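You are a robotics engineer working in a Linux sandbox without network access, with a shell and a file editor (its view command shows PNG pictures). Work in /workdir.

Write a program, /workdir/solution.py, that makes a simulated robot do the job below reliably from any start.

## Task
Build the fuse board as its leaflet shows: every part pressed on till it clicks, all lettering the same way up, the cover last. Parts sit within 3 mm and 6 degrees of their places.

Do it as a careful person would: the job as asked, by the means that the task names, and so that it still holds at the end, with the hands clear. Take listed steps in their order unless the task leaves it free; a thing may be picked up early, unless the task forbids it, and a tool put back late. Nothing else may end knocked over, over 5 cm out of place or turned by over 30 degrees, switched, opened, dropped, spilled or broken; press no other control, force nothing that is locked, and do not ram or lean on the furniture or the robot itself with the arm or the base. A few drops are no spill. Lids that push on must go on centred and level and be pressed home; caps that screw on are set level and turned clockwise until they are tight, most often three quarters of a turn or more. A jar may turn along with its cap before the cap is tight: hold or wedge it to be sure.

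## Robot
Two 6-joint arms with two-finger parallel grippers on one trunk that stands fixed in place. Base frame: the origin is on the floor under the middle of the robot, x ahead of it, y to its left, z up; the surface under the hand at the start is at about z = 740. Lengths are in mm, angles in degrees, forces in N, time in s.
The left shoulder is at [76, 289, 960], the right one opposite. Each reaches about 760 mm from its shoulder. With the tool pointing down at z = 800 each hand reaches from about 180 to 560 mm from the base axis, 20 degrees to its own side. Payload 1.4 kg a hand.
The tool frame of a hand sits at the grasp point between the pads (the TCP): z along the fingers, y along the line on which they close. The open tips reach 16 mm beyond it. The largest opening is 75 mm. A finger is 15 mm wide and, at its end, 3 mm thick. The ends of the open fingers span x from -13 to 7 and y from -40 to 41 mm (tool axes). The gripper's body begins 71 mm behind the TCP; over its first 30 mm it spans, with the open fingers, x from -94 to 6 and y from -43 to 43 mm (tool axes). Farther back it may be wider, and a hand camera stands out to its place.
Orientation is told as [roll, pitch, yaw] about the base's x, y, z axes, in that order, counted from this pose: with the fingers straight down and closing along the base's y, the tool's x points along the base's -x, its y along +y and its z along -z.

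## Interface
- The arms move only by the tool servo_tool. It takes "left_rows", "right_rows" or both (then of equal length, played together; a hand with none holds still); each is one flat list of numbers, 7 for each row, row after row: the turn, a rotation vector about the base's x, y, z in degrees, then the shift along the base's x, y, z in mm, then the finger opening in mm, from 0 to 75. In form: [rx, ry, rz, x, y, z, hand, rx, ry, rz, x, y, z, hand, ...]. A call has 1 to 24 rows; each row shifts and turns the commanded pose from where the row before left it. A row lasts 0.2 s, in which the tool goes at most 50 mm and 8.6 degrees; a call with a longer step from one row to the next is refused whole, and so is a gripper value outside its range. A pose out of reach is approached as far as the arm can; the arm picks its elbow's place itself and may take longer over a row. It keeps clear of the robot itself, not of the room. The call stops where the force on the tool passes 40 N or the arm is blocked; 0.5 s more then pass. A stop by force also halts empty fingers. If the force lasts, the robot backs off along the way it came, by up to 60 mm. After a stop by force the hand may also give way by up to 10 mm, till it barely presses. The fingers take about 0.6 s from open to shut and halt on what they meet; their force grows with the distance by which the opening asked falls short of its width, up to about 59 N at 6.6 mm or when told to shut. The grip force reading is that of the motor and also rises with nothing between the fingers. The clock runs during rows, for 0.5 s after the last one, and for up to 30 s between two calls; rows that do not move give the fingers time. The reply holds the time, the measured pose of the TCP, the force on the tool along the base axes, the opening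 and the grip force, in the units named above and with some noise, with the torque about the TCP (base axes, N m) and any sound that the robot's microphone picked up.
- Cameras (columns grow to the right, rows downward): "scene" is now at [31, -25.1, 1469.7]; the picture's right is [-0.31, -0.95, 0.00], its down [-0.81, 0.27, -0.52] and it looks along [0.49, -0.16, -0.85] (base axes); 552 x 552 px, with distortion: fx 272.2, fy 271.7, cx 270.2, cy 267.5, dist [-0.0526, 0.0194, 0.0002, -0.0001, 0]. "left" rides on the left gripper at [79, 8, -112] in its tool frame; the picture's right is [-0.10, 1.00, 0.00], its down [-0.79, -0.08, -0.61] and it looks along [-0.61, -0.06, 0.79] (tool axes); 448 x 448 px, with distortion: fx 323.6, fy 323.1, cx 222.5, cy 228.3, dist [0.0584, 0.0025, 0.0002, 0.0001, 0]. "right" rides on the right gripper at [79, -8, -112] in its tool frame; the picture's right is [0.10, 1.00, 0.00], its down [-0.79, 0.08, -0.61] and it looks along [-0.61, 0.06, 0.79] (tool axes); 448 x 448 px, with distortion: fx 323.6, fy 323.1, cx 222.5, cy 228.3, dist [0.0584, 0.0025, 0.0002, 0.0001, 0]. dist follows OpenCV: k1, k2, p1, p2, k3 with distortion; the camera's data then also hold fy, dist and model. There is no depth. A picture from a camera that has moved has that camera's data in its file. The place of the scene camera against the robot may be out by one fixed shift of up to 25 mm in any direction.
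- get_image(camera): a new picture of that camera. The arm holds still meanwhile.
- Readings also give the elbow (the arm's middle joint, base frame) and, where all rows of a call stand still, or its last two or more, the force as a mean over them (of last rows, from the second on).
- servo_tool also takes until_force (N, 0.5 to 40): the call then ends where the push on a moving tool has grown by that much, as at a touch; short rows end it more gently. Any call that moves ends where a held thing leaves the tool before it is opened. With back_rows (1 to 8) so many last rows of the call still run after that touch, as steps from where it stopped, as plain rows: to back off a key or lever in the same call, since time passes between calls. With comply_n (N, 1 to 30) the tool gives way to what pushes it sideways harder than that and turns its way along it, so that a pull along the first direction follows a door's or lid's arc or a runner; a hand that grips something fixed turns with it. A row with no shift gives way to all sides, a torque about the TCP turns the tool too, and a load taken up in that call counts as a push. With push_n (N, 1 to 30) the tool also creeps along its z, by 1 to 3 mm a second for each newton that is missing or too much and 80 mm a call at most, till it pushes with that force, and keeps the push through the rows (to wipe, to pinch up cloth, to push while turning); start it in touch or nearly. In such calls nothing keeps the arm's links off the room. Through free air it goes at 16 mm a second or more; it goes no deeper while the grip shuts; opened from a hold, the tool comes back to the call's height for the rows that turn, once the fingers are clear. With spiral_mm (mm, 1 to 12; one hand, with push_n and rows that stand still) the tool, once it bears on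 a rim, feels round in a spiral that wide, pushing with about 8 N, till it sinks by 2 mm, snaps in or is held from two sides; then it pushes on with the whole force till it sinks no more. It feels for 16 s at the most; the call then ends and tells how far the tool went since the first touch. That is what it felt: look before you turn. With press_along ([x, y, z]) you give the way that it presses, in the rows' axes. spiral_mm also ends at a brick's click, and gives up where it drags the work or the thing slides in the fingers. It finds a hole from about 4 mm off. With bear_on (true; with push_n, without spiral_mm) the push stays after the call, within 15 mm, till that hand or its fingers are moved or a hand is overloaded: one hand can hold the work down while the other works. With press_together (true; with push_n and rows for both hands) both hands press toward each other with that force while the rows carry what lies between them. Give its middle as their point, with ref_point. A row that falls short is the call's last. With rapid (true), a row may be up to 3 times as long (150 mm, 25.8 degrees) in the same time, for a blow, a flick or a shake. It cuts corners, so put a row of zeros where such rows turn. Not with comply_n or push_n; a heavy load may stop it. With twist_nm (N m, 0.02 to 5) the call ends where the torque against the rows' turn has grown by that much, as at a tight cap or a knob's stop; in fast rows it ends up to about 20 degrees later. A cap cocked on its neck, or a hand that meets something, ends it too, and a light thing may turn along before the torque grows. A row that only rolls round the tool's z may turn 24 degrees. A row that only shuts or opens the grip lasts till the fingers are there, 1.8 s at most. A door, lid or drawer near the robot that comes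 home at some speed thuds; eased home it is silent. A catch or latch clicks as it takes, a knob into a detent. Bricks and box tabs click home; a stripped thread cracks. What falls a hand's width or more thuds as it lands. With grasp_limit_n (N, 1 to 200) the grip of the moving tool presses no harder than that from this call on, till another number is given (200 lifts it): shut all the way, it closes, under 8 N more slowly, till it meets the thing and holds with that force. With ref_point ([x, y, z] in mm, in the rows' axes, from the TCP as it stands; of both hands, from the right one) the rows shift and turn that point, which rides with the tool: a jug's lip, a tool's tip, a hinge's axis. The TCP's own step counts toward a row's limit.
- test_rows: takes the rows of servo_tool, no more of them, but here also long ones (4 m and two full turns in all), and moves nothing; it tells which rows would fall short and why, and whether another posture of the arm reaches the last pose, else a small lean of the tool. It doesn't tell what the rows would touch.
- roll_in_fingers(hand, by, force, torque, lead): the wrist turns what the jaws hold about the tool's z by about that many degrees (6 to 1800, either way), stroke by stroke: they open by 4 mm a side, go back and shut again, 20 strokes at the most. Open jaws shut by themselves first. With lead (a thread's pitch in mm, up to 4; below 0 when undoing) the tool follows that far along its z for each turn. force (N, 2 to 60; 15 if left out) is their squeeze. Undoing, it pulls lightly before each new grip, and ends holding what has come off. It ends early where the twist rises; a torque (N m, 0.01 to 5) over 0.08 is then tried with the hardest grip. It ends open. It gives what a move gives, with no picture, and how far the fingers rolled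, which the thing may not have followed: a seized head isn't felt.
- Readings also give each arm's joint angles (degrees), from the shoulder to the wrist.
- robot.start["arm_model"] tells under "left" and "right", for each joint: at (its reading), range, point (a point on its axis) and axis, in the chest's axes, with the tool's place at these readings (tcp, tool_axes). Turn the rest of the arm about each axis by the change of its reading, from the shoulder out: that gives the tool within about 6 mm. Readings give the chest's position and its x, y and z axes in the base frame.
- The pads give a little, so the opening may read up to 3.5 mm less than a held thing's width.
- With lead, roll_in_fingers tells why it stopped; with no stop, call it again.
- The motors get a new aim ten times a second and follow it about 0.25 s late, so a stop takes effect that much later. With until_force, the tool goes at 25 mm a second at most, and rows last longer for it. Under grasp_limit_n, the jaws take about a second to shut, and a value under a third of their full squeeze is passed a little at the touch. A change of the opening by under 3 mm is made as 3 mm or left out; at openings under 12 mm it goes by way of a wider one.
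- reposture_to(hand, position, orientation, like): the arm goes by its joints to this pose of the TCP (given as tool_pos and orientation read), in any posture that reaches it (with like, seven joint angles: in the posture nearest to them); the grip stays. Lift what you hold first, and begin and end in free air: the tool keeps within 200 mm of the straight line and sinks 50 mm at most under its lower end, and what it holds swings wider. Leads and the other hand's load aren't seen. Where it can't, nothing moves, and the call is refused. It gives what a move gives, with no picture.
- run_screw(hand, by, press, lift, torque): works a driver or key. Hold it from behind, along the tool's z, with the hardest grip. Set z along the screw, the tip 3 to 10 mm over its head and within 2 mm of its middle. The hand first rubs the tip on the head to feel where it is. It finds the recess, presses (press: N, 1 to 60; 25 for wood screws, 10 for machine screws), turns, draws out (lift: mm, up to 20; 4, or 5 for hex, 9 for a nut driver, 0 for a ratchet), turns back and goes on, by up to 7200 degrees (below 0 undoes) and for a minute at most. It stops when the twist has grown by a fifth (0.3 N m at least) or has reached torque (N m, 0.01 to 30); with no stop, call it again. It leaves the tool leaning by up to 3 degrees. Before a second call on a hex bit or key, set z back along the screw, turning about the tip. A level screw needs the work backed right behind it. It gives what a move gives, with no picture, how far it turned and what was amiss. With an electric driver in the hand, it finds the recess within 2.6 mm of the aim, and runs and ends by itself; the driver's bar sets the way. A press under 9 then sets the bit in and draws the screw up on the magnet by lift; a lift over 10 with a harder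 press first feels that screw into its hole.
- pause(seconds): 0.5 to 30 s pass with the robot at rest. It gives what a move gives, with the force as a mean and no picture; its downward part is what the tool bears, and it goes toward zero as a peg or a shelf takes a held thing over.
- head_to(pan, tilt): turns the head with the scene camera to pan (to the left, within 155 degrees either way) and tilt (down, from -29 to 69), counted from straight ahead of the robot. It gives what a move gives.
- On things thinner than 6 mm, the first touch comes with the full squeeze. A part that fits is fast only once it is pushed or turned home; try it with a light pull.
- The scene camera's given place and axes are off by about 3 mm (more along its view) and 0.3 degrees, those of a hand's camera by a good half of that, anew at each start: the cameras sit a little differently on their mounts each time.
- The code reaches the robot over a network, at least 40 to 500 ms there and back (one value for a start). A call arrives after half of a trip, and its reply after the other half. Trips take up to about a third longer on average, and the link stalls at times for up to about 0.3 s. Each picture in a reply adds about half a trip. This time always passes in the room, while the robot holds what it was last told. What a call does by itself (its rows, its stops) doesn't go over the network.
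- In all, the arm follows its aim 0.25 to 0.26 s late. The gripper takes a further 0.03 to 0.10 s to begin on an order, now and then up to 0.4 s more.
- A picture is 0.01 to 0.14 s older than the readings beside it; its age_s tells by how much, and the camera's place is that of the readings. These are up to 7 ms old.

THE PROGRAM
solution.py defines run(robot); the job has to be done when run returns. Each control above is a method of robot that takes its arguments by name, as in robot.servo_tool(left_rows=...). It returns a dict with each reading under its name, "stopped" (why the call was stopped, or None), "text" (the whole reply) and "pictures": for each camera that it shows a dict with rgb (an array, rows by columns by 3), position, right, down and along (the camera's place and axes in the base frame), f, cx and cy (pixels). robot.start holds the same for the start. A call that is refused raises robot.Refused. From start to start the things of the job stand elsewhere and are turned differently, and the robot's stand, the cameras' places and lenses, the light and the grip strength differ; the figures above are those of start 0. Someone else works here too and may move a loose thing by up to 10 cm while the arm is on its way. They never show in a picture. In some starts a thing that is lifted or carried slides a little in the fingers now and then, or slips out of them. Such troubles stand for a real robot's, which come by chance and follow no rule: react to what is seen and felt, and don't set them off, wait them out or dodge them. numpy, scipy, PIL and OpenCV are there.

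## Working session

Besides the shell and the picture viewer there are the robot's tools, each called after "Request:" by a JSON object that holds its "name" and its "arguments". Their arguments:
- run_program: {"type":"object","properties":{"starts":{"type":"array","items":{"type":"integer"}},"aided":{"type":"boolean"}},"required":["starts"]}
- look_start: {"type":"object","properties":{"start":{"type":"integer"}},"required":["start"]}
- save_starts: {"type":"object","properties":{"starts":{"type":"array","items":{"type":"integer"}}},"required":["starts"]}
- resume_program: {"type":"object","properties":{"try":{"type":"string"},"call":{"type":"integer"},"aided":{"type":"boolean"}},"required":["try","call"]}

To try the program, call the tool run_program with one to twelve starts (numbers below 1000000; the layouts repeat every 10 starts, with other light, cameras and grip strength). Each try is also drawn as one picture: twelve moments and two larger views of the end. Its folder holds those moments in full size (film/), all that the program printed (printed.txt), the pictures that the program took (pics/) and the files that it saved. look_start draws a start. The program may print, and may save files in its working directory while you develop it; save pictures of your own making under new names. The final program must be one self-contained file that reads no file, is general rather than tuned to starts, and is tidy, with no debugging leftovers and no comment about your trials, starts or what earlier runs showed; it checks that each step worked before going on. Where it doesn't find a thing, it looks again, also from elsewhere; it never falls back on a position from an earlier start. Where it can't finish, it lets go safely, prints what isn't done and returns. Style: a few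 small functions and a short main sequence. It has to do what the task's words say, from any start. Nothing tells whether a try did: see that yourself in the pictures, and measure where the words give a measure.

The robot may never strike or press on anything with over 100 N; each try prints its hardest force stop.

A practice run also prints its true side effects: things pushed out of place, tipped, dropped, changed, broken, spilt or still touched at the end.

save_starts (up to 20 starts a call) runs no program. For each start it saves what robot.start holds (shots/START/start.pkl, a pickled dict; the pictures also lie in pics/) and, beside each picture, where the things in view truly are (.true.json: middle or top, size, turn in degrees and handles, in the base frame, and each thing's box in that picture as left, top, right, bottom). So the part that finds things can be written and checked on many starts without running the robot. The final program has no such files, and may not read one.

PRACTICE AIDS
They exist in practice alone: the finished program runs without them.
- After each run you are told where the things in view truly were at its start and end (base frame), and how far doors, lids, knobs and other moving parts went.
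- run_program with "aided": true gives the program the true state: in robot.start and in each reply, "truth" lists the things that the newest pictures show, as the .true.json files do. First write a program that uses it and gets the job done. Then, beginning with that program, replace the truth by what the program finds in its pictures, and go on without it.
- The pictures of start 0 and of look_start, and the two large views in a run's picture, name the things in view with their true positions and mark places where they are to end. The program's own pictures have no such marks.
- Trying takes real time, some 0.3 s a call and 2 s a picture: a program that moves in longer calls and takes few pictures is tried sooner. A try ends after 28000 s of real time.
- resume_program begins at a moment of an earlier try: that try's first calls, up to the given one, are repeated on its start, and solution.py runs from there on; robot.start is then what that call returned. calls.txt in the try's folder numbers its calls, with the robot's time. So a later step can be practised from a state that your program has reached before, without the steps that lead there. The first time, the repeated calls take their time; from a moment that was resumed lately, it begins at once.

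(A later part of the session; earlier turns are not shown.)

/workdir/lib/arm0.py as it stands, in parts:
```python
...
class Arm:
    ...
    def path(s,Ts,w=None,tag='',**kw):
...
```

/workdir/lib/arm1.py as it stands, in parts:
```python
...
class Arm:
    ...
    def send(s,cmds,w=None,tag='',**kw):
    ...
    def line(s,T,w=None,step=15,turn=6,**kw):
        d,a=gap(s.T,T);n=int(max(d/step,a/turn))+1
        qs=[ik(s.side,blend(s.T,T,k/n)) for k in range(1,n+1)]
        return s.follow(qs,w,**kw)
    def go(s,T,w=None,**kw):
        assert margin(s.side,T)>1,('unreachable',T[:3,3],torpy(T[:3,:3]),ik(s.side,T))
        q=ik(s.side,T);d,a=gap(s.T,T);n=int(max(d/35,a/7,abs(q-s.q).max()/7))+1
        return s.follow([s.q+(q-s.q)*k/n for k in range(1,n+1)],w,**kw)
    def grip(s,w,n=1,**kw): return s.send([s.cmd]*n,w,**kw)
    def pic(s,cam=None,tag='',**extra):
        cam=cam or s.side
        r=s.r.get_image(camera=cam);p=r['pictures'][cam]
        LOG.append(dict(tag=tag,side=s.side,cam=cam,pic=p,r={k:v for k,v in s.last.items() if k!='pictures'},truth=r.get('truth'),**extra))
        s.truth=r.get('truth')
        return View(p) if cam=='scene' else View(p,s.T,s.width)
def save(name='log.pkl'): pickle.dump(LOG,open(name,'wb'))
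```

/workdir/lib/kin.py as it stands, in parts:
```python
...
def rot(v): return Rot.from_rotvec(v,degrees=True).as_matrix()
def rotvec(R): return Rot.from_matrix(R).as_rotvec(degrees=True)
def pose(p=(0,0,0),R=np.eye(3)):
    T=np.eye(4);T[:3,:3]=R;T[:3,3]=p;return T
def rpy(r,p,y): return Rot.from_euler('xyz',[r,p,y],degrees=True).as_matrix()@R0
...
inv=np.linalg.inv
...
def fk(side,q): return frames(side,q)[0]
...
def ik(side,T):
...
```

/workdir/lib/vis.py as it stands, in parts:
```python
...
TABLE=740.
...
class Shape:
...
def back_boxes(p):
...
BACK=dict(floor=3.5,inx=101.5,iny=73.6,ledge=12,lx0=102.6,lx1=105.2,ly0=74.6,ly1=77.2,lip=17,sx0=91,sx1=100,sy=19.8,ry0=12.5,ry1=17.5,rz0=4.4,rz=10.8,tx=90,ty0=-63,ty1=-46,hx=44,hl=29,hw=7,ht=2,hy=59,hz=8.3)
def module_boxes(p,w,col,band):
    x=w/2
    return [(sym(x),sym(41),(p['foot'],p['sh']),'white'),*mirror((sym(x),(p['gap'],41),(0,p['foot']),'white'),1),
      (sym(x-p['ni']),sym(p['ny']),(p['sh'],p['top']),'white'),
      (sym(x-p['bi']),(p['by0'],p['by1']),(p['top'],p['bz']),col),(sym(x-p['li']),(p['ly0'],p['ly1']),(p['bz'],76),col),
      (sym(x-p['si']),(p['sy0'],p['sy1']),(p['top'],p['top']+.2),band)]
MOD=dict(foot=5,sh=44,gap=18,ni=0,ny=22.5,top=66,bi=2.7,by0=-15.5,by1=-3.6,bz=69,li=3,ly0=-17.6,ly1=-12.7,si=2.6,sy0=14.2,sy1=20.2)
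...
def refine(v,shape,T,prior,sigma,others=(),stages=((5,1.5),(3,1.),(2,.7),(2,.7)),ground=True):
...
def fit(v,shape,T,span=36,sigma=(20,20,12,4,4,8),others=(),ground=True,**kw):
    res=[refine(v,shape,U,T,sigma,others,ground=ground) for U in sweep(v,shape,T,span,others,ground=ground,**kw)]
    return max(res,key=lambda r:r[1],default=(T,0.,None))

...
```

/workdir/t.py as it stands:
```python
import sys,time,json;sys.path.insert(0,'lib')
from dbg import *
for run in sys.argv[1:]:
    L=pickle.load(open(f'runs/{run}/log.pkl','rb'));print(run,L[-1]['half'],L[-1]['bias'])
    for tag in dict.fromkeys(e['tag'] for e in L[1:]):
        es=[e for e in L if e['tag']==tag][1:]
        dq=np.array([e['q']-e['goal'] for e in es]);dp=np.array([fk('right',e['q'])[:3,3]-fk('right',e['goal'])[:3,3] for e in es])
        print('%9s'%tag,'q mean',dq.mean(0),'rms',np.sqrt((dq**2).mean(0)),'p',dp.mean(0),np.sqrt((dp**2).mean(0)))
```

Request:
{"name": "run_program", "arguments": {"starts": [4,7,12], "aided": true}}

```text
start 4: the program ran to its end; ended at 123 s after 73 calls; force stops 0; side effects: none; picture: runs/008_start4/film.png
truly, at the start (base frame, mm): fuse board back middle [369.0, -137.0, 752.0], turned -93.0 degrees; blue neutral bar middle [230.0, 25.0, 746.0], turned -180.0 degrees; green earth bar middle [481.0, -299.0, 746.0], turned -58.0 degrees; main isolator middle [476.0, -404.0, 758.0], turned -93.0 degrees; fault current breaker middle [518.0, -143.0, 758.0], turned 12.0 degrees; yellow lever breaker middle [274.0, 121.0, 778.0], turned -91.0 degrees; blue lever breaker middle [494.0, 99.0, 778.0], turned -89.0 degrees; black lever breaker middle [480.0, 58.0, 778.0], turned -79.0 degrees; black lever breaker middle [352.0, 43.0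, 778.0], turned -53.0 degrees; green lever breaker middle [467.0, 153.0, 778.0], turned -66.0 degrees; green lever breaker middle [345.0, 186.0, 778.0], turned -91.0 degrees; fuse board cover middle [301.0, -424.0, 771.0], turned -82.0 degrees; screw foot middle [305.0, 410.0, 766.0], turned -90.0 degrees; screw foot middle [305.0, 330.0, 766.0], turned -90.0 degrees; screw foot middle [385.0, 410.0, 766.0], turned -90.0 degrees; thick pine block middle [345.0, 370.0, 753.0], turned -90.0 degrees
truly, at the end (base frame, mm): fuse board back middle [369.0, -137.0, 752.0], turned -93.0 degrees; blue neutral bar middle [230.0, 25.0, 746.0], turned -180.0 degrees; green earth bar middle [481.0, -299.0, 746.0], turned -58.0 degrees; fault current breaker middle [518.0, -143.0, 758.0], turned 12.0 degrees; yellow lever breaker middle [274.0, 121.0, 778.0], turned -91.0 degrees; blue lever breaker middle [494.0, 99.0, 778.0], turned -89.0 degrees; black lever breaker middle [480.0, 58.0, 778.0], turned -79.0 degrees; black lever breaker middle [352.0, 43.0, 778.0], turned -53.0 degrees; green lever breaker middle [467.0, 153.0, 778.0], turned -66.0 degrees; green lever breaker middle [345.0, 186.0, 778.0], turned -91.0 degrees; fuse board cover middle [301.0, -424.0, 771.0], turned -82.0 degrees; screw foot middle [305.0, 410.0, 766.0], turned -90.0 degrees; screw foot middle [305.0, 330.0, 766.0], turned -90.0 degrees; screw foot middle [385.0, 410.0, 766.0], turned -90.0 degrees; fuse board leaflet middle [682.0, -112.0, 873.0], turned -94.0 degrees; thick pine block middle [345.0, 370.0, 753.0], turned -90.0 degrees

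start 7: the program ran to its end; ended at 119 s after 73 calls; force stops 0; side effects: none; picture: runs/008_start7/film.png
truly, at the start (base frame, mm): fuse board back middle [494.0, -150.0, 752.0], turned 1.0 degrees; blue neutral bar middle [333.0, -211.0, 746.0], turned -89.0 degrees; green earth bar middle [321.0, -3.0, 746.0], turned -167.0 degrees; main isolator middle [585.0, -462.0, 758.0], turned 102.0 degrees; fault current breaker middle [569.0, -316.0, 758.0], turned 20.0 degrees; yellow lever breaker middle [456.0, -19.0, 778.0], turned -83.0 degrees; blue lever breaker middle [558.0, 104.0, 778.0], turned -113.0 degrees; black lever breaker middle [591.0, -12.0, 778.0], turned -107.0 degrees; black lever breaker middle [418.0, 74.0, 778.0], turned -66.0 degrees; green lever breaker middle [719.0, 132.0, 778.0], turned -63.0 degrees; green lever breaker middle [517.0, 46.0, 778.0], turned -101.0 degrees; fuse board cover middle [370.0, -415.0, 771.0], turned 82.0 degrees; screw foot middle [405.0, 410.0, 766.0], turned -90.0 degrees; screw foot middle [405.0, 330.0, 766.0], turned -90.0 degrees; thick pine block middle [445.0, 370.0, 753.0], turned -90.0 degrees; screw foot middle [485.0, 410.0, 766.0], turned -90.0 degrees
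truly, at the end (base frame, mm): fuse board back middle [494.0, -150.0, 752.0], turned 1.0 degrees; blue neutral bar middle [333.0, -211.0, 746.0], turned -89.0 degrees; green earth bar middle [321.0, -3.0, 746.0], turned -167.0 degrees; fault current breaker middle [569.0, -316.0, 758.0], turned 20.0 degrees; yellow lever breaker middle [456.0, -19.0, 778.0], turned -83.0 degrees; blue lever breaker middle [558.0, 104.0, 778.0], turned -113.0 degrees; black lever breaker middle [591.0, -12.0, 778.0], turned -107.0 degrees; black lever breaker middle [418.0, 74.0, 778.0], turned -66.0 degrees; green lever breaker middle [719.0, 132.0, 778.0], turned -63.0 degrees; green lever breaker middle [517.0, 46.0, 778.0], turned -101.0 degrees; fuse board cover middle [370.0, -415.0, 771.0], turned 82.0 degrees; screw foot middle [405.0, 410.0, 766.0], turned -90.0 degrees; screw foot middle [405.0, 330.0, 766.0], turned -90.0 degrees; thick pine block middle [445.0, 370.0, 753.0], turned -90.0 degrees; screw foot middle [485.0, 410.0, 766.0], turned -90.0 degrees; screw foot middle [485.0, 330.0, 766.0], turned -90.0 degrees

start 12: the program ran to its end; ended at 118 s after 73 calls; force stops 0; side effects: none; picture: runs/008_start12/film.png
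truly, at the start (base frame, mm): fuse board back middle [516.0, -132.0, 752.0], turned -90.0 degrees; blue neutral bar middle [307.0, -69.0, 746.0], turned -166.0 degrees; green earth bar middle [360.0, -177.0, 746.0], turned 74.0 degrees; main isolator middle [659.0, -378.0, 758.0], turned 103.0 degrees; fault current breaker middle [538.0, -324.0, 758.0], turned 38.0 degrees; yellow lever breaker middle [468.0, 123.0, 778.0], turned -94.0 degrees; blue lever breaker middle [592.0, 87.0, 778.0], turned -73.0 degrees; black lever breaker middle [529.0, 15.0, 778.0], turned -76.0 degrees; black lever breaker middle [408.0, 19.0, 778.0], turned -107.0 degrees; green lever breaker middle [556.0, 212.0, 778.0], turned -79.0 degrees; green lever breaker middle [363.0, 118.0, 778.0], turned -124.0 degrees; fuse board cover middle [379.0, -423.0, 771.0], turned -95.0 degrees; screw foot middle [405.0, 410.0, 766.0], turned -90.0 degrees; screw foot middle [485.0, 410.0, 766.0], turned -90.0 degrees; screw foot middle [405.0, 330.0, 766.0], turned -90.0 degrees; thick pine block middle [445.0, 370.0, 753.0], turned -90.0 degrees
truly, at the end (base frame, mm): fuse board back middle [516.0, -132.0, 752.0], turned -90.0 degrees; blue neutral bar middle [307.0, -69.0, 746.0], turned -166.0 degrees; green earth bar middle [360.0, -177.0, 746.0], turned 74.0 degrees; fault current breaker middle [538.0, -324.0, 758.0], turned 38.0 degrees; yellow lever breaker middle [468.0, 123.0, 778.0], turned -94.0 degrees; blue lever breaker middle [592.0, 87.0, 778.0], turned -73.0 degrees; black lever breaker middle [529.0, 15.0, 778.0], turned -76.0 degrees; black lever breaker middle [408.0, 19.0, 778.0], turned -107.0 degrees; green lever breaker middle [556.0, 212.0, 778.0], turned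 -79.0 degrees; green lever breaker middle [363.0, 118.0, 778.0], turned -124.0 degrees; fuse board cover middle [379.0, -423.0, 771.0], turned -95.0 degrees; screw foot middle [405.0, 410.0, 766.0], turned -90.0 degrees; screw foot middle [405.0, 330.0, 766.0], turned -90.0 degrees; thick pine block middle [445.0, 370.0, 753.0], turned -90.0 degrees; screw foot middle [485.0, 410.0, 766.0], turned -90.0 degrees; screw foot middle [485.0, 330.0, 766.0], turned -90.0 degrees
```

```bash
cd /workdir && python3 t.py 008_start4 008_start7 008_start12
```

```text
008_start4 [0.2  1.73 0.98 1.12 0.95 0.97] [ 0.13 -0.66  0.58 -0.36 -0.08  0.13]
      big q mean [-0.02 -0.23  0.04 -0.32 -0.02  0.34] rms [0.22 0.27 0.67 0.73 0.1  1.2 ] p [0.78 0.37 0.91] [1.5  1.7  2.56]
   down30 q mean [-0.07  0.04  0.19  0.09 -0.01 -0.27] rms [0.15 0.44 0.54 0.31 0.08 0.49] p [-0.93 -1.09 -0.66] [1.69 1.51 1.45]
      fix q mean [-0.07 -0.15  0.19 -0.23 -0.01 -0.13] rms [0.15 0.24 0.27 0.31 0.11 0.29] p [ 0.53 -0.42  0.07] [1.43 1.2  0.8 ]
     fix2 q mean [ 0.03 -0.07  0.02  0.04  0.04  0.02] rms [0.14 0.24 0.16 0.23 0.13 0.28] p [-0.23  0.04  0.36] [0.96 1.03 0.89]
   down12 q mean [-0.01  0.1  -0.18  0.09 -0.09 -0.03] rms [0.13 0.2  0.53 0.49 0.15 0.21] p [0.43 0.23 0.11] [1.23 0.88 1.91]
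    down5 q mean [ 0.09  0.13 -0.17  0.12 -0.01  0.08] rms [0.13 0.23 0.34 0.23 0.23 0.26] p [-0.08  0.79 -0.04] [1.11 1.25 0.85]
     wait q mean [ 0.09  0.16 -0.18  0.05 -0.03  0.08] rms [0.12 0.25 0.35 0.28 0.16 0.32] p [ 0.11  0.94 -0.17] [0.89 1.42 0.94]
     up10 q mean [-0.09  0.24 -0.15  0.06  0.02 -0.09] rms [0.13 0.32 0.24 0.2  0.13 0.2 ] p [ 0.42 -0.6  -0.84] [0.59 1.03 1.34]
 redown10 q mean [ 0.13  0.01 -0.01 -0.01  0.04  0.13] rms [0.16 0.25 0.38 0.15 0.18 0.24] p [-0.21  0.71 -0.09] [1.57 1.16 0.89]
008_start7 [0.39 1.67 1.14 1.45 1.07 0.98] [ 0.1  -0.51 -0.14 -0.14 -0.09  0.  ]
      big q mean [-0.1  -0.18 -0.02 -0.18 -0.    0.48] rms [0.26 0.3  0.3  0.5  0.19 1.01] p [ 0.88 -0.07  1.06] [2.34 0.93 1.56]
   down30 q mean [-0.05  0.17  0.02  0.29 -0.01 -0.26] rms [0.12 0.24 0.18 0.32 0.05 0.54] p [-1.14 -0.82 -0.76] [1.73 1.29 1.49]
      fix q mean [-0.   -0.06 -0.09 -0.25 -0.06 -0.16] rms [0.16 0.1  0.3  0.32 0.18 0.29] p [1.46 0.66 0.47] [1.81 1.17 1.04]
     fix2 q mean [-0.04 -0.04  0.09  0.12  0.02  0.09] rms [0.11 0.19 0.19 0.27 0.06 0.17] p [-0.67 -0.63 -0.09] [1.11 1.03 1.18]
   down12 q mean [ 0.08  0.05 -0.13  0.13  0.01  0.  ] rms [0.16 0.08 0.25 0.23 0.11 0.17] p [-0.09  0.47  0.26] [0.8  0.85 0.94]
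    down5 q mean [-0.03 -0.04  0.23 -0.23  0.04 -0.03] rms [0.12 0.21 0.33 0.29 0.13 0.18] p [-0.11 -0.39 -0.71] [0.87 0.75 1.09]
     wait q mean [-0.03 -0.03  0.21 -0.32 -0.02 -0.03] rms [0.14 0.15 0.26 0.37 0.16 0.25] p [ 0.25 -0.01 -0.73] [0.95 0.58 1.15]
     up10 q mean [ 0.    0.04 -0.    0.14  0.05 -0.08] rms [0.14 0.27 0.23 0.32 0.16 0.19] p [-0.52 -0.4  -0.26] [1.18 0.79 0.8 ]
 redown10 q mean [ 0.06  0.02 -0.17  0.05 -0.05  0.1 ] rms [0.13 0.15 0.24 0.11 0.11 0.14] p [0.52 0.81 0.57] [1.09 1.1  1.19]
008_start12 [0.25 1.57 1.11 1.14 1.13 0.97] [ 0.16 -0.38 -0.18  0.04 -0.03  0.02]
      big q mean [-0.11 -0.05 -0.27 -0.   -0.03  0.13] rms [0.17 0.29 0.36 0.34 0.19 1.05] p [ 1.3  -0.19  1.2 ] [2.05 0.85 1.6 ]
   down30 q mean [ 0.02  0.16  0.01  0.35 -0.06 -0.22] rms [0.09 0.3  0.28 0.41 0.12 0.52] p [-1.62 -0.49 -0.61] [1.86 0.72 1.57]
      fix q mean [-0.05 -0.    0.01 -0.28  0.07 -0.  ] rms [0.14 0.14 0.3  0.34 0.15 0.22] p [ 1.23  0.1  -0.17] [2.16 0.78 0.99]
     fix2 q mean [ 0.    0.03 -0.    0.12  0.05  0.14] rms [0.08 0.11 0.17 0.25 0.17 0.22] p [-0.56 -0.24 -0.13] [1.28 0.59 0.38]
   down12 q mean [ 0.02  0.09 -0.05  0.07  0.02 -0.07] rms [0.13 0.16 0.16 0.19 0.23 0.26] p [-0.07 -0.12 -0.3 ] [0.51 0.59 0.76]
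    down5 q mean [ 0.06 -0.05  0.06 -0.09 -0.02  0.09] rms [0.24 0.11 0.18 0.29 0.17 0.19] p [-0.04  0.57  0.06] [0.69 1.08 0.82]
     wait q mean [ 0.06 -0.03  0.03 -0.15 -0.03  0.15] rms [0.24 0.14 0.25 0.39 0.18 0.23] p [0.26 0.8  0.04] [0.98 1.22 0.81]
     up10 q mean [-0.06  0.02  0.25 -0.17  0.02 -0.08] rms [0.09 0.14 0.34 0.25 0.11 0.18] p [-0.36 -0.66 -1.09] [0.72 0.91 1.47]
 redown10 q mean [ 0.07 -0.08 -0.01  0.03  0.03  0.02] rms [0.09 0.22 0.26 0.22 0.12 0.18] p [-0.25  0.31  0.53] [0.79 0.65 1.04]
```

```bash
cd /workdir && cat > solution.py <<'EOF'
import sys;sys.path.insert(0,'/workdir/lib')
from arm1 import *
from vis import *
np.set_printoptions(precision=2,suppress=True,linewidth=170)
def flat(x,y,yaw): return pose((x,y,TABLE),rot((0,0,yaw)))
def up(T,h): return pose((0,0,h))@T
def show(n,T): print(n,T[:3,3],rotvec(T[:3,:3]))
def run(robot):
  try:
    L=Arm(robot,'left');R=Arm(robot,'right')
    L.go(pose([250,420,1000],rpy(0,0,30)))
    back=Shape(back_boxes(BACK),4);sh=Shape(module_boxes(MOD,17.6,'black','black'),2)
    B=flat(369,-137,-93);P=flat(352,43,-53)
    G=pose((0,0,66),rpy(0,0,180))
    R.go(up(P@G,90),w=62)
    for h in (45,25):
        v=R.pic(tag='part');P,sc,_=fit(v,sh,P,span=30 if h==45 else 10);print('part',sc);show('P',P)
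        R.line(up(P@G,h),step=10)
    v=R.pic(tag='part');P,sc,_=fit(v,sh,P,span=10);print('part',sc);show('P',P)
    R.line(P@G,step=8);show('grasp err',inv(P@G)@R.T)
    r=R.grip(0);print(r['text'])
    R.line(up(R.T,90))
    v=R.pic(tag='held');T,sc,_=fit(v,sh,R.T@inv(G),span=12,sigma=(5,5,5,5,5,5));H=inv(R.T)@T;print('held',sc);show('H',G@H)
    S=pose((27,0,5.8))
    R.go(up(B@S@inv(H),80));R.line(up(B@S@inv(H),40))
    for h in (20,10,3):
        v=R.pic(tag='back');B,sc,cov=fit(v,back,B,others=[(sh,R.T@H)],span=30 if h==20 else 6);print('back',sc,np.sqrt(np.diag(cov)));show('B',B)
        T,sc,cov=refine(v,sh,R.T@H,R.T@H,(3,3,3,3,3,3),others=[(back,B)]);H=inv(R.T)@T;print('held',sc,np.sqrt(np.diag(cov)));show('H',G@H)
        show('rel',inv(B@S)@T)
        R.line(up(B@S@inv(H),h),step=5)
    C=fk('right',R.cmd)
    for k in range(30):
        C=up(C,-3);r=R.send([ik('right',C)],tag='press')
        print(k,(inv(B@S)@R.T@H)[:3,3],rotvec((inv(B@S)@R.T@H)[:3,:3]),R.F,r['right_wrist_torque'],R.cmd-R.q,r['stopped'],[k for k in r if 'sound' in k or 'hear' in k])
        if k%5==0:
            v=R.pic(tag='press');B1,sc,cov=refine(v,back,B,B,(9,9,9,5,5,5),others=[(sh,R.T@H)]);T,sc2,cov=refine(v,sh,R.T@H,R.T@H,(3,3,3,3,3,3),others=[(back,B1)]);show('   seen rel %.2f %.2f'%(sc,sc2),inv(B1@S)@T);show('   H',G@inv(R.T)@T)
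        if 'click' in r['text'] or r['stopped']: print(r['text'],r.keys());break
    R.line(up(R.T,1));R.grip(60);R.line(up(R.T,60));R.pic(tag='end');R.pic('scene')
  finally: save()
EOF
```

```text
(no output)
```

Request:
{"name": "run_program", "arguments": {"starts": [4], "aided": true}}

```text
start 4: the program ran to its end; ended at 68 s after 56 calls; force stops 1, the hardest at 41 N; side effects: none; picture: runs/009_start4/film.png
truly, at the start (base frame, mm): fuse board back middle [369.0, -137.0, 752.0], turned -93.0 degrees; blue neutral bar middle [230.0, 25.0, 746.0], turned -180.0 degrees; green earth bar middle [481.0, -299.0, 746.0], turned -58.0 degrees; main isolator middle [476.0, -404.0, 758.0], turned -93.0 degrees; fault current breaker middle [518.0, -143.0, 758.0], turned 12.0 degrees; yellow lever breaker middle [274.0, 121.0, 778.0], turned -91.0 degrees; blue lever breaker middle [494.0, 99.0, 778.0], turned -89.0 degrees; black lever breaker middle [480.0, 58.0, 778.0], turned -79.0 degrees; black lever breaker middle [352.0, 43.0, 778.0], turned -53.0 degrees; green lever breaker middle [467.0, 153.0, 778.0], turned -66.0 degrees; green lever breaker middle [345.0, 186.0, 778.0], turned -91.0 degrees; fuse board cover middle [301.0, -424.0, 771.0], turned -82.0 degrees; screw foot middle [305.0, 410.0, 766.0], turned -90.0 degrees; screw foot middle [305.0, 330.0, 766.0], turned -90.0 degrees; screw foot middle [385.0, 410.0, 766.0], turned -90.0 degrees; thick pine block middle [345.0, 370.0, 753.0], turned -90.0 degrees
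truly, at the end (base frame, mm): fuse board back middle [368.0, -137.0, 752.0], turned -93.0 degrees; blue neutral bar middle [230.0, 25.0, 746.0], turned -180.0 degrees; green earth bar middle [481.0, -299.0, 746.0], turned -58.0 degrees; main isolator middle [476.0, -404.0, 758.0], turned -93.0 degrees; fault current breaker middle [518.0, -143.0, 758.0], turned 12.0 degrees; yellow lever breaker middle [274.0, 121.0, 778.0], turned -91.0 degrees; blue lever breaker middle [494.0, 99.0, 778.0], turned -89.0 degrees; black lever breaker middle [480.0, 58.0, 778.0], turned -79.0 degrees; black lever breaker middle [419.0, -167.0, 791.0], turned -101.0 degrees; green lever breaker middle [467.0, 153.0, 778.0], turned -66.0 degrees; green lever breaker middle [345.0, 186.0, 778.0], turned -91.0 degrees; fuse board cover middle [301.0, -424.0, 771.0], turned -82.0 degrees; screw foot middle [305.0, 410.0, 766.0], turned -90.0 degrees; screw foot middle [305.0, 330.0, 766.0], turned -90.0 degrees; screw foot middle [385.0, 410.0, 766.0], turned -90.0 degrees; thick pine block middle [345.0, 370.0, 753.0], turned -90.0 degrees
8.09   2.65 -10.98  -0.82  -0.67] None []
22 [ 1.78 -2.48 -5.92] [-1.12 -0.94  0.03] [-9.6 -1.2 35.1] [0.57, -0.42, 0.18] [ -0.34   8.46   2.79 -11.54  -0.89  -0.82] None []
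23 [ 1.8  -2.47 -6.03] [-1.01 -1.04  0.03] [-8.9 -1.5 37.1] [0.54, -0.37, 0.12] [ -0.43   8.93   2.77 -11.97  -1.02  -0.91] None []
24 [ 1.79 -2.4  -6.01] [-1.12 -1.14 -0.07] [-10.6  -1.9  37.6] [0.56, -0.45, 0.16] [ -0.42   9.22   3.06 -12.69  -1.04  -1.01] None []
STOPPED stopped in row 1 (right hand): the force on the tool passed its limit at 41 N (the readings are from after the stop); the commanded pose is now the measured one
25 [ 1.15 -0.28 -0.9 ] [-0.62 -1.03 -0.17] [-0.9 -0.1  4. ] [0.03, -0.1, 0.04] [ -0.45  10.36   3.41 -13.71  -1.23  -1.13] stopped in row 1 (right hand): the force on the tool passed its limit at 41 N (the readings are from after the stop); the commanded pose is now the measured one []
   seen rel 0.52 0.38 [ 1.23 -2.09 -0.58] [-1.59 -1.51  0.26]
   H [-0.89 -1.31  0.7 ] [ 1.63 -0.29 -0.65]
time: 61.1
left_tool_pos: [250.0, 422.7, 1009.4]
left_orientation: [0.1, -2.0, 30.3]
left_ft_force: [1.3, 0.4, -0.9]
left_wrist_torque: [0.02, 0.0, -0.01]
left_width: 75.0
left_grip_force: 0.1
left_joint angles: [-32.4, -2.0, 0.0, 99.5, 80.4, 90.1, -2.0]
left_elbow: [68.9, 305.9, 1224.0]
right_tool_pos: [368.7, -170.3, 807.0]
right_orientation: [3.9, 2.6, 84.5]
right_ft_force: [-0.9, -0.1, 4.0]
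right_wrist_torque: [0.03, -0.1, 0.04]
right_width: 44.4
right_grip_force: 50.5
right_joint angles: [29.0, 33.3, 0.0, 103.1, 48.2, 90.0, -55.4]
right_elbow: [203.9, -220.0, 1181.1]
right joints allow a turn about the tool's z of: [180.0, -60.0]
chest position: [-0.0, -0.0, 960.0]
chest axes: [[1.0, 0.0001, 0.0001], [-0.0001, 1.0, -0.0001], [-0.0001, 0.0001, 1.0]]
head pan, tilt: [-24.0, 63.6]
stops so far: 1, the hardest at 41 N
stopped in row 1 (right hand): the force on the tool passed its limit at 41 N (the readings are from after the stop); the commanded pose is now the measured one dict_keys(['stopped', 'text', 'time', 'left_tool_pos', 'left_orientation', 'left_ft_force', 'left_wrist_torque', 'left_width', 'left_grip_force', 'left_joint angles', 'left_elbow', 'right_tool_pos', 'right_orientation', 'right_ft_force', 'right_wrist_torque', 'right_width', 'right_grip_force', 'right_joint angles', 'right_elbow', "right joints allow a turn about the tool's z of", 'chest position', 'chest axes', 'head pan, tilt', 'stops so far', 'stopped in row 1 (right hand)', 'truth', 'pictures'])
```

```bash
cd /workdir; ls; ls runs; wc -l lib/*.py; cat solution.py
```

```text
crop.py
kin0.py
lib
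m.png
m2.png
mont.py
pics
runs
shots
solution.py
start0
t.py
tools_list.py
002_start1
003_start0
004_start0
005_start4
006_start0
007_start4
008_start12
008_start4
008_start7
009_start4
   38 lib/arm0.py
   56 lib/arm1.py
   29 lib/calib.py
   33 lib/dbg.py
   44 lib/kin.py
  188 lib/vis.py
  388 total
import sys;sys.path.insert(0,'/workdir/lib')
from arm1 import *
from vis import *
np.set_printoptions(precision=2,suppress=True,linewidth=170)
def flat(x,y,yaw): return pose((x,y,TABLE),rot((0,0,yaw)))
def up(T,h): return pose((0,0,h))@T
def show(n,T): print(n,T[:3,3],rotvec(T[:3,:3]))
def run(robot):
  try:
    L=Arm(robot,'left');R=Arm(robot,'right')
    L.go(pose([250,420,1000],rpy(0,0,30)))
    back=Shape(back_boxes(BACK),4);sh=Shape(module_boxes(MOD,17.6,'black','black'),2)
    B=flat(369,-137,-93);P=flat(352,43,-53)
    G=pose((0,0,66),rpy(0,0,180))
    R.go(up(P@G,90),w=62)
    for h in (45,25):
        v=R.pic(tag='part');P,sc,_=fit(v,sh,P,span=30 if h==45 else 10);print('part',sc);show('P',P)
        R.line(up(P@G,h),step=10)
    v=R.pic(tag='part');P,sc,_=fit(v,sh,P,span=10);print('part',sc);show('P',P)
    R.line(P@G,step=8);show('grasp err',inv(P@G)@R.T)
    r=R.grip(0);print(r['text'])
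    R.line(up(R.T,90))
    v=R.pic(tag='held');T,sc,_=fit(v,sh,R.T@inv(G),span=12,sigma=(5,5,5,5,5,5));H=inv(R.T)@T;print('held',sc);show('H',G@H)
    S=pose((27,0,5.8))
    R.go(up(B@S@inv(H),80));R.line(up(B@S@inv(H),40))
    for h in (20,10,3):
        v=R.pic(tag='back');B,sc,cov=fit(v,back,B,others=[(sh,R.T@H)],span=30 if h==20 else 6);print('back',sc,np.sqrt(np.diag(cov)));show('B',B)
        T,sc,cov=refine(v,sh,R.T@H,R.T@H,(3,3,3,3,3,3),others=[(back,B)]);H=inv(R.T)@T;print('held',sc,np.sqrt(np.diag(cov)));show('H',G@H)
        show('rel',inv(B@S)@T)
        R.line(up(B@S@inv(H),h),step=5)
    C=fk('right',R.cmd)
    for k in range(30):
        C=up(C,-3);r=R.send([ik('right',C)],tag='press')
        print(k,(inv(B@S)@R.T@H)[:3,3],rotvec((inv(B@S)@R.T@H)[:3,:3]),R.F,r['right_wrist_torque'],R.cmd-R.q,r['stopped'],[k for k in r if 'sound' in k or 'hear' in k])
        if k%5==0:
            v=R.pic(tag='press');B1,sc,cov=refine(v,back,B,B,(9,9,9,5,5,5),others=[(sh,R.T@H)]);T,sc2,cov=refine(v,sh,R.T@H,R.T@H,(3,3,3,3,3,3),others=[(back,B1)]);show('   seen rel %.2f %.2f'%(sc,sc2),inv(B1@S)@T);show('   H',G@inv(R.T)@T)
        if 'click' in r['text'] or r['stopped']: print(r['text'],r.keys());break
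    R.line(up(R.T,1));R.grip(60);R.line(up(R.T,60));R.pic(tag='end');R.pic('scene')
  finally: save()
```

```bash
cd /workdir; cat lib/kin.py lib/arm1.py
```

```text
import numpy as np
from scipy.spatial.transform import Rotation as Rot
R0=np.diag([-1.,1,-1])
def rot(v): return Rot.from_rotvec(v,degrees=True).as_matrix()
def rotvec(R): return Rot.from_matrix(R).as_rotvec(degrees=True)
def pose(p=(0,0,0),R=np.eye(3)):
    T=np.eye(4);T[:3,:3]=R;T[:3,3]=p;return T
def rpy(r,p,y): return Rot.from_euler('xyz',[r,p,y],degrees=True).as_matrix()@R0
def torpy(R): return Rot.from_matrix(R@R0).as_euler('xyz',degrees=True)
inv=np.linalg.inv
LO=np.array([-148,-88,2,-88,2,-118.]);HI=np.array([173,118,175,88,178,118.])
SG={'left':np.array([-1,1,1,1,-1,-1.]),'right':np.ones(6)}
MID=np.array([0,0,90,90,90,0.])
BASE={'left':np.array([60,300,960.]),'right':np.array([60,-300,960.])}
def frames(side,q):
    a=(np.array(q)-MID)*SG[side]
    ax=[(0,0,1),(0,1,0),(0,1,0),(0,1,0),(-1,0,0),(0,0,-1)]
    of=[BASE[side],(20,0,0),(0,0,264),(245,0,60),(0,0,-74),(0,0,0)]
    T=np.eye(4);out=[]
    for i in range(6):
        T=T@pose(of[i],rot(np.array(ax[i])*a[i]));out.append((T[:3,3],T[:3,:3]@np.array(ax[i])*SG[side][i]))
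    return T@pose((-44,0,-166.3),R0),out
def fk(side,q): return frames(side,q)[0]
def jac(side,q):
    T,o=frames(side,q)
    return np.array([np.r_[np.cross(a,T[:3,3]-p),a] for p,a in o]).T
def ik(side,T):
    R=T[:3,:3];W=T[:3,3]-R@(44,0,166.3)-BASE[side]
    a1=np.degrees(np.arctan2(W[1],W[0]))
    M=rot((0,0,-a1))@R@R0
    ph,a5,a6=Rot.from_matrix(M).as_euler('YXZ',degrees=True)
    r=np.hypot(W[0],W[1])-20+74*np.sin(np.radians(ph));z=W[2]+74*np.cos(np.radians(ph))
    l2=np.hypot(245,60);d=np.hypot(r,z)
    c=(d*d-264**2-l2**2)/(2*264*l2)
    if abs(c)>1:return None
    e=np.arccos(c)
    a2=np.degrees(np.arctan2(r,z)-np.arctan2(l2*np.sin(e),264+l2*c))
    a3=np.degrees(e-np.arctan2(245,60))
    return MID+SG[side]*np.array([a1,a2,a3,ph-a2-a3,-a5,-a6])
def margin(side,T):
    q=ik(side,T)
    return -99 if q is None else min((q-LO).min(),(HI-q).min(),q[2]-14)
def q6(r,side): return np.delete(np.array(r[side+'_joint angles']),2)
def readT(r,side): return pose(r[side+'_tool_pos'],rpy(*r[side+'_orientation']))
import numpy as np,pickle
from kin import *
from vis import View
LOG=[]
def gap(A,B): return np.linalg.norm(B[:3,3]-A[:3,3]),np.linalg.norm(rotvec(B[:3,:3]@A[:3,:3].T))
def blend(A,B,f): return pose(A[:3,3]+f*(B[:3,3]-A[:3,3]),rot(f*rotvec(B[:3,:3]@A[:3,:3].T))@A[:3,:3])
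class Arm:
    def __init__(s,robot,side):
        s.r=robot;s.side=side;s.take(robot.start);s.cmd=s.q.copy();s.w=min(75,s.width)
        s.half=np.array([.42,1.8,.95,1.3,1.2,.8]);s.bias=np.array([0,-.2,-.5,0,0,0.]);s.learn=True
    def take(s,r):
        s.last=r;s.T=readT(r,s.side);s.q=ik(s.side,s.T);s.width=r[s.side+'_width'];s.F=np.array(r[s.side+'_ft_force'])
        if s.q is None:s.q=q6(r,s.side)
    def send(s,cmds,w=None,tag='',**kw):
        if w is not None:s.w=w
        rows=[];A=fk(s.side,s.cmd)
        for c in cmds:
            B=fk(s.side,c);d,a=gap(A,B);n=int(max(d/48,a/8.3))+1
            rows+=[list(rotvec(B[:3,:3]@A[:3,:3].T)/n)+list((B[:3,3]-A[:3,3])/n)+[s.w]]*n;A=B
        for i in range(0,len(rows),24):
            r=s.r.servo_tool(**{s.side+'_rows':[float(v) for row in rows[i:i+24] for v in row]},**kw)
            if r['stopped']:print('STOPPED',r['stopped']);break
        q0=s.q;s.cmd=np.array(cmds[-1]);s.take(r)
        LOG.append(dict(tag=tag,side=s.side,cmd=fk(s.side,s.cmd),qc=s.cmd.copy(),q=s.q.copy(),q0=q0,half=s.half.copy(),bias=s.bias.copy(),r={k:v for k,v in r.items() if k!='pictures'}))
        return r
    def follow(s,qs,w=None,still=0,learn=True,**kw):
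        at=s.q.copy();cmd=s.cmd.copy();cmds=[];way=np.zeros(6);q0=s.q
        qs=np.array(qs)
            d=q-at;go=abs(d)>.06
            new=np.where(go,np.sign(d),way)
            if k==0: cmds.append(np.where(go,at+s.bias+s.half*new*.8,cmd))
            way=new;at=np.where(go,q,at)
            cmd=np.where(go,q+s.bias+s.half*way,cmd);cmds.append(cmd)
        r=s.send(np.clip(cmds+[cmd]*still,LO+.5,HI-.5),w,**kw)
        LOG[-1]['goal']=qs[-1]
        if learn:
            err=np.clip(qs[-1]-s.q,-1,1)*(way!=0)
            s.bias+=.5*err;s.half=np.maximum(.1,s.half+.15*err*way)
        return r
    def line(s,T,w=None,step=15,turn=6,**kw):
        d,a=gap(s.T,T);n=int(max(d/step,a/turn))+1
        qs=[ik(s.side,blend(s.T,T,k/n)) for k in range(1,n+1)]
        return s.follow(qs,w,**kw)
    def go(s,T,w=None,**kw):
        assert margin(s.side,T)>1,('unreachable',T[:3,3],torpy(T[:3,:3]),ik(s.side,T))
        q=ik(s.side,T);d,a=gap(s.T,T);n=int(max(d/35,a/7,abs(q-s.q).max()/7))+1
        return s.follow([s.q+(q-s.q)*k/n for k in range(1,n+1)],w,**kw)
    def grip(s,w,n=1,**kw): return s.send([s.cmd]*n,w,**kw)
    def pic(s,cam=None,tag='',**extra):
        cam=cam or s.side
        r=s.r.get_image(camera=cam);p=r['pictures'][cam]
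        LOG.append(dict(tag=tag,side=s.side,cam=cam,pic=p,r={k:v for k,v in s.last.items() if k!='pictures'},truth=r.get('truth'),**extra))
        s.truth=r.get('truth')
        return View(p) if cam=='scene' else View(p,s.T,s.width)
def save(name='log.pkl'): pickle.dump(LOG,open(name,'wb'))
```

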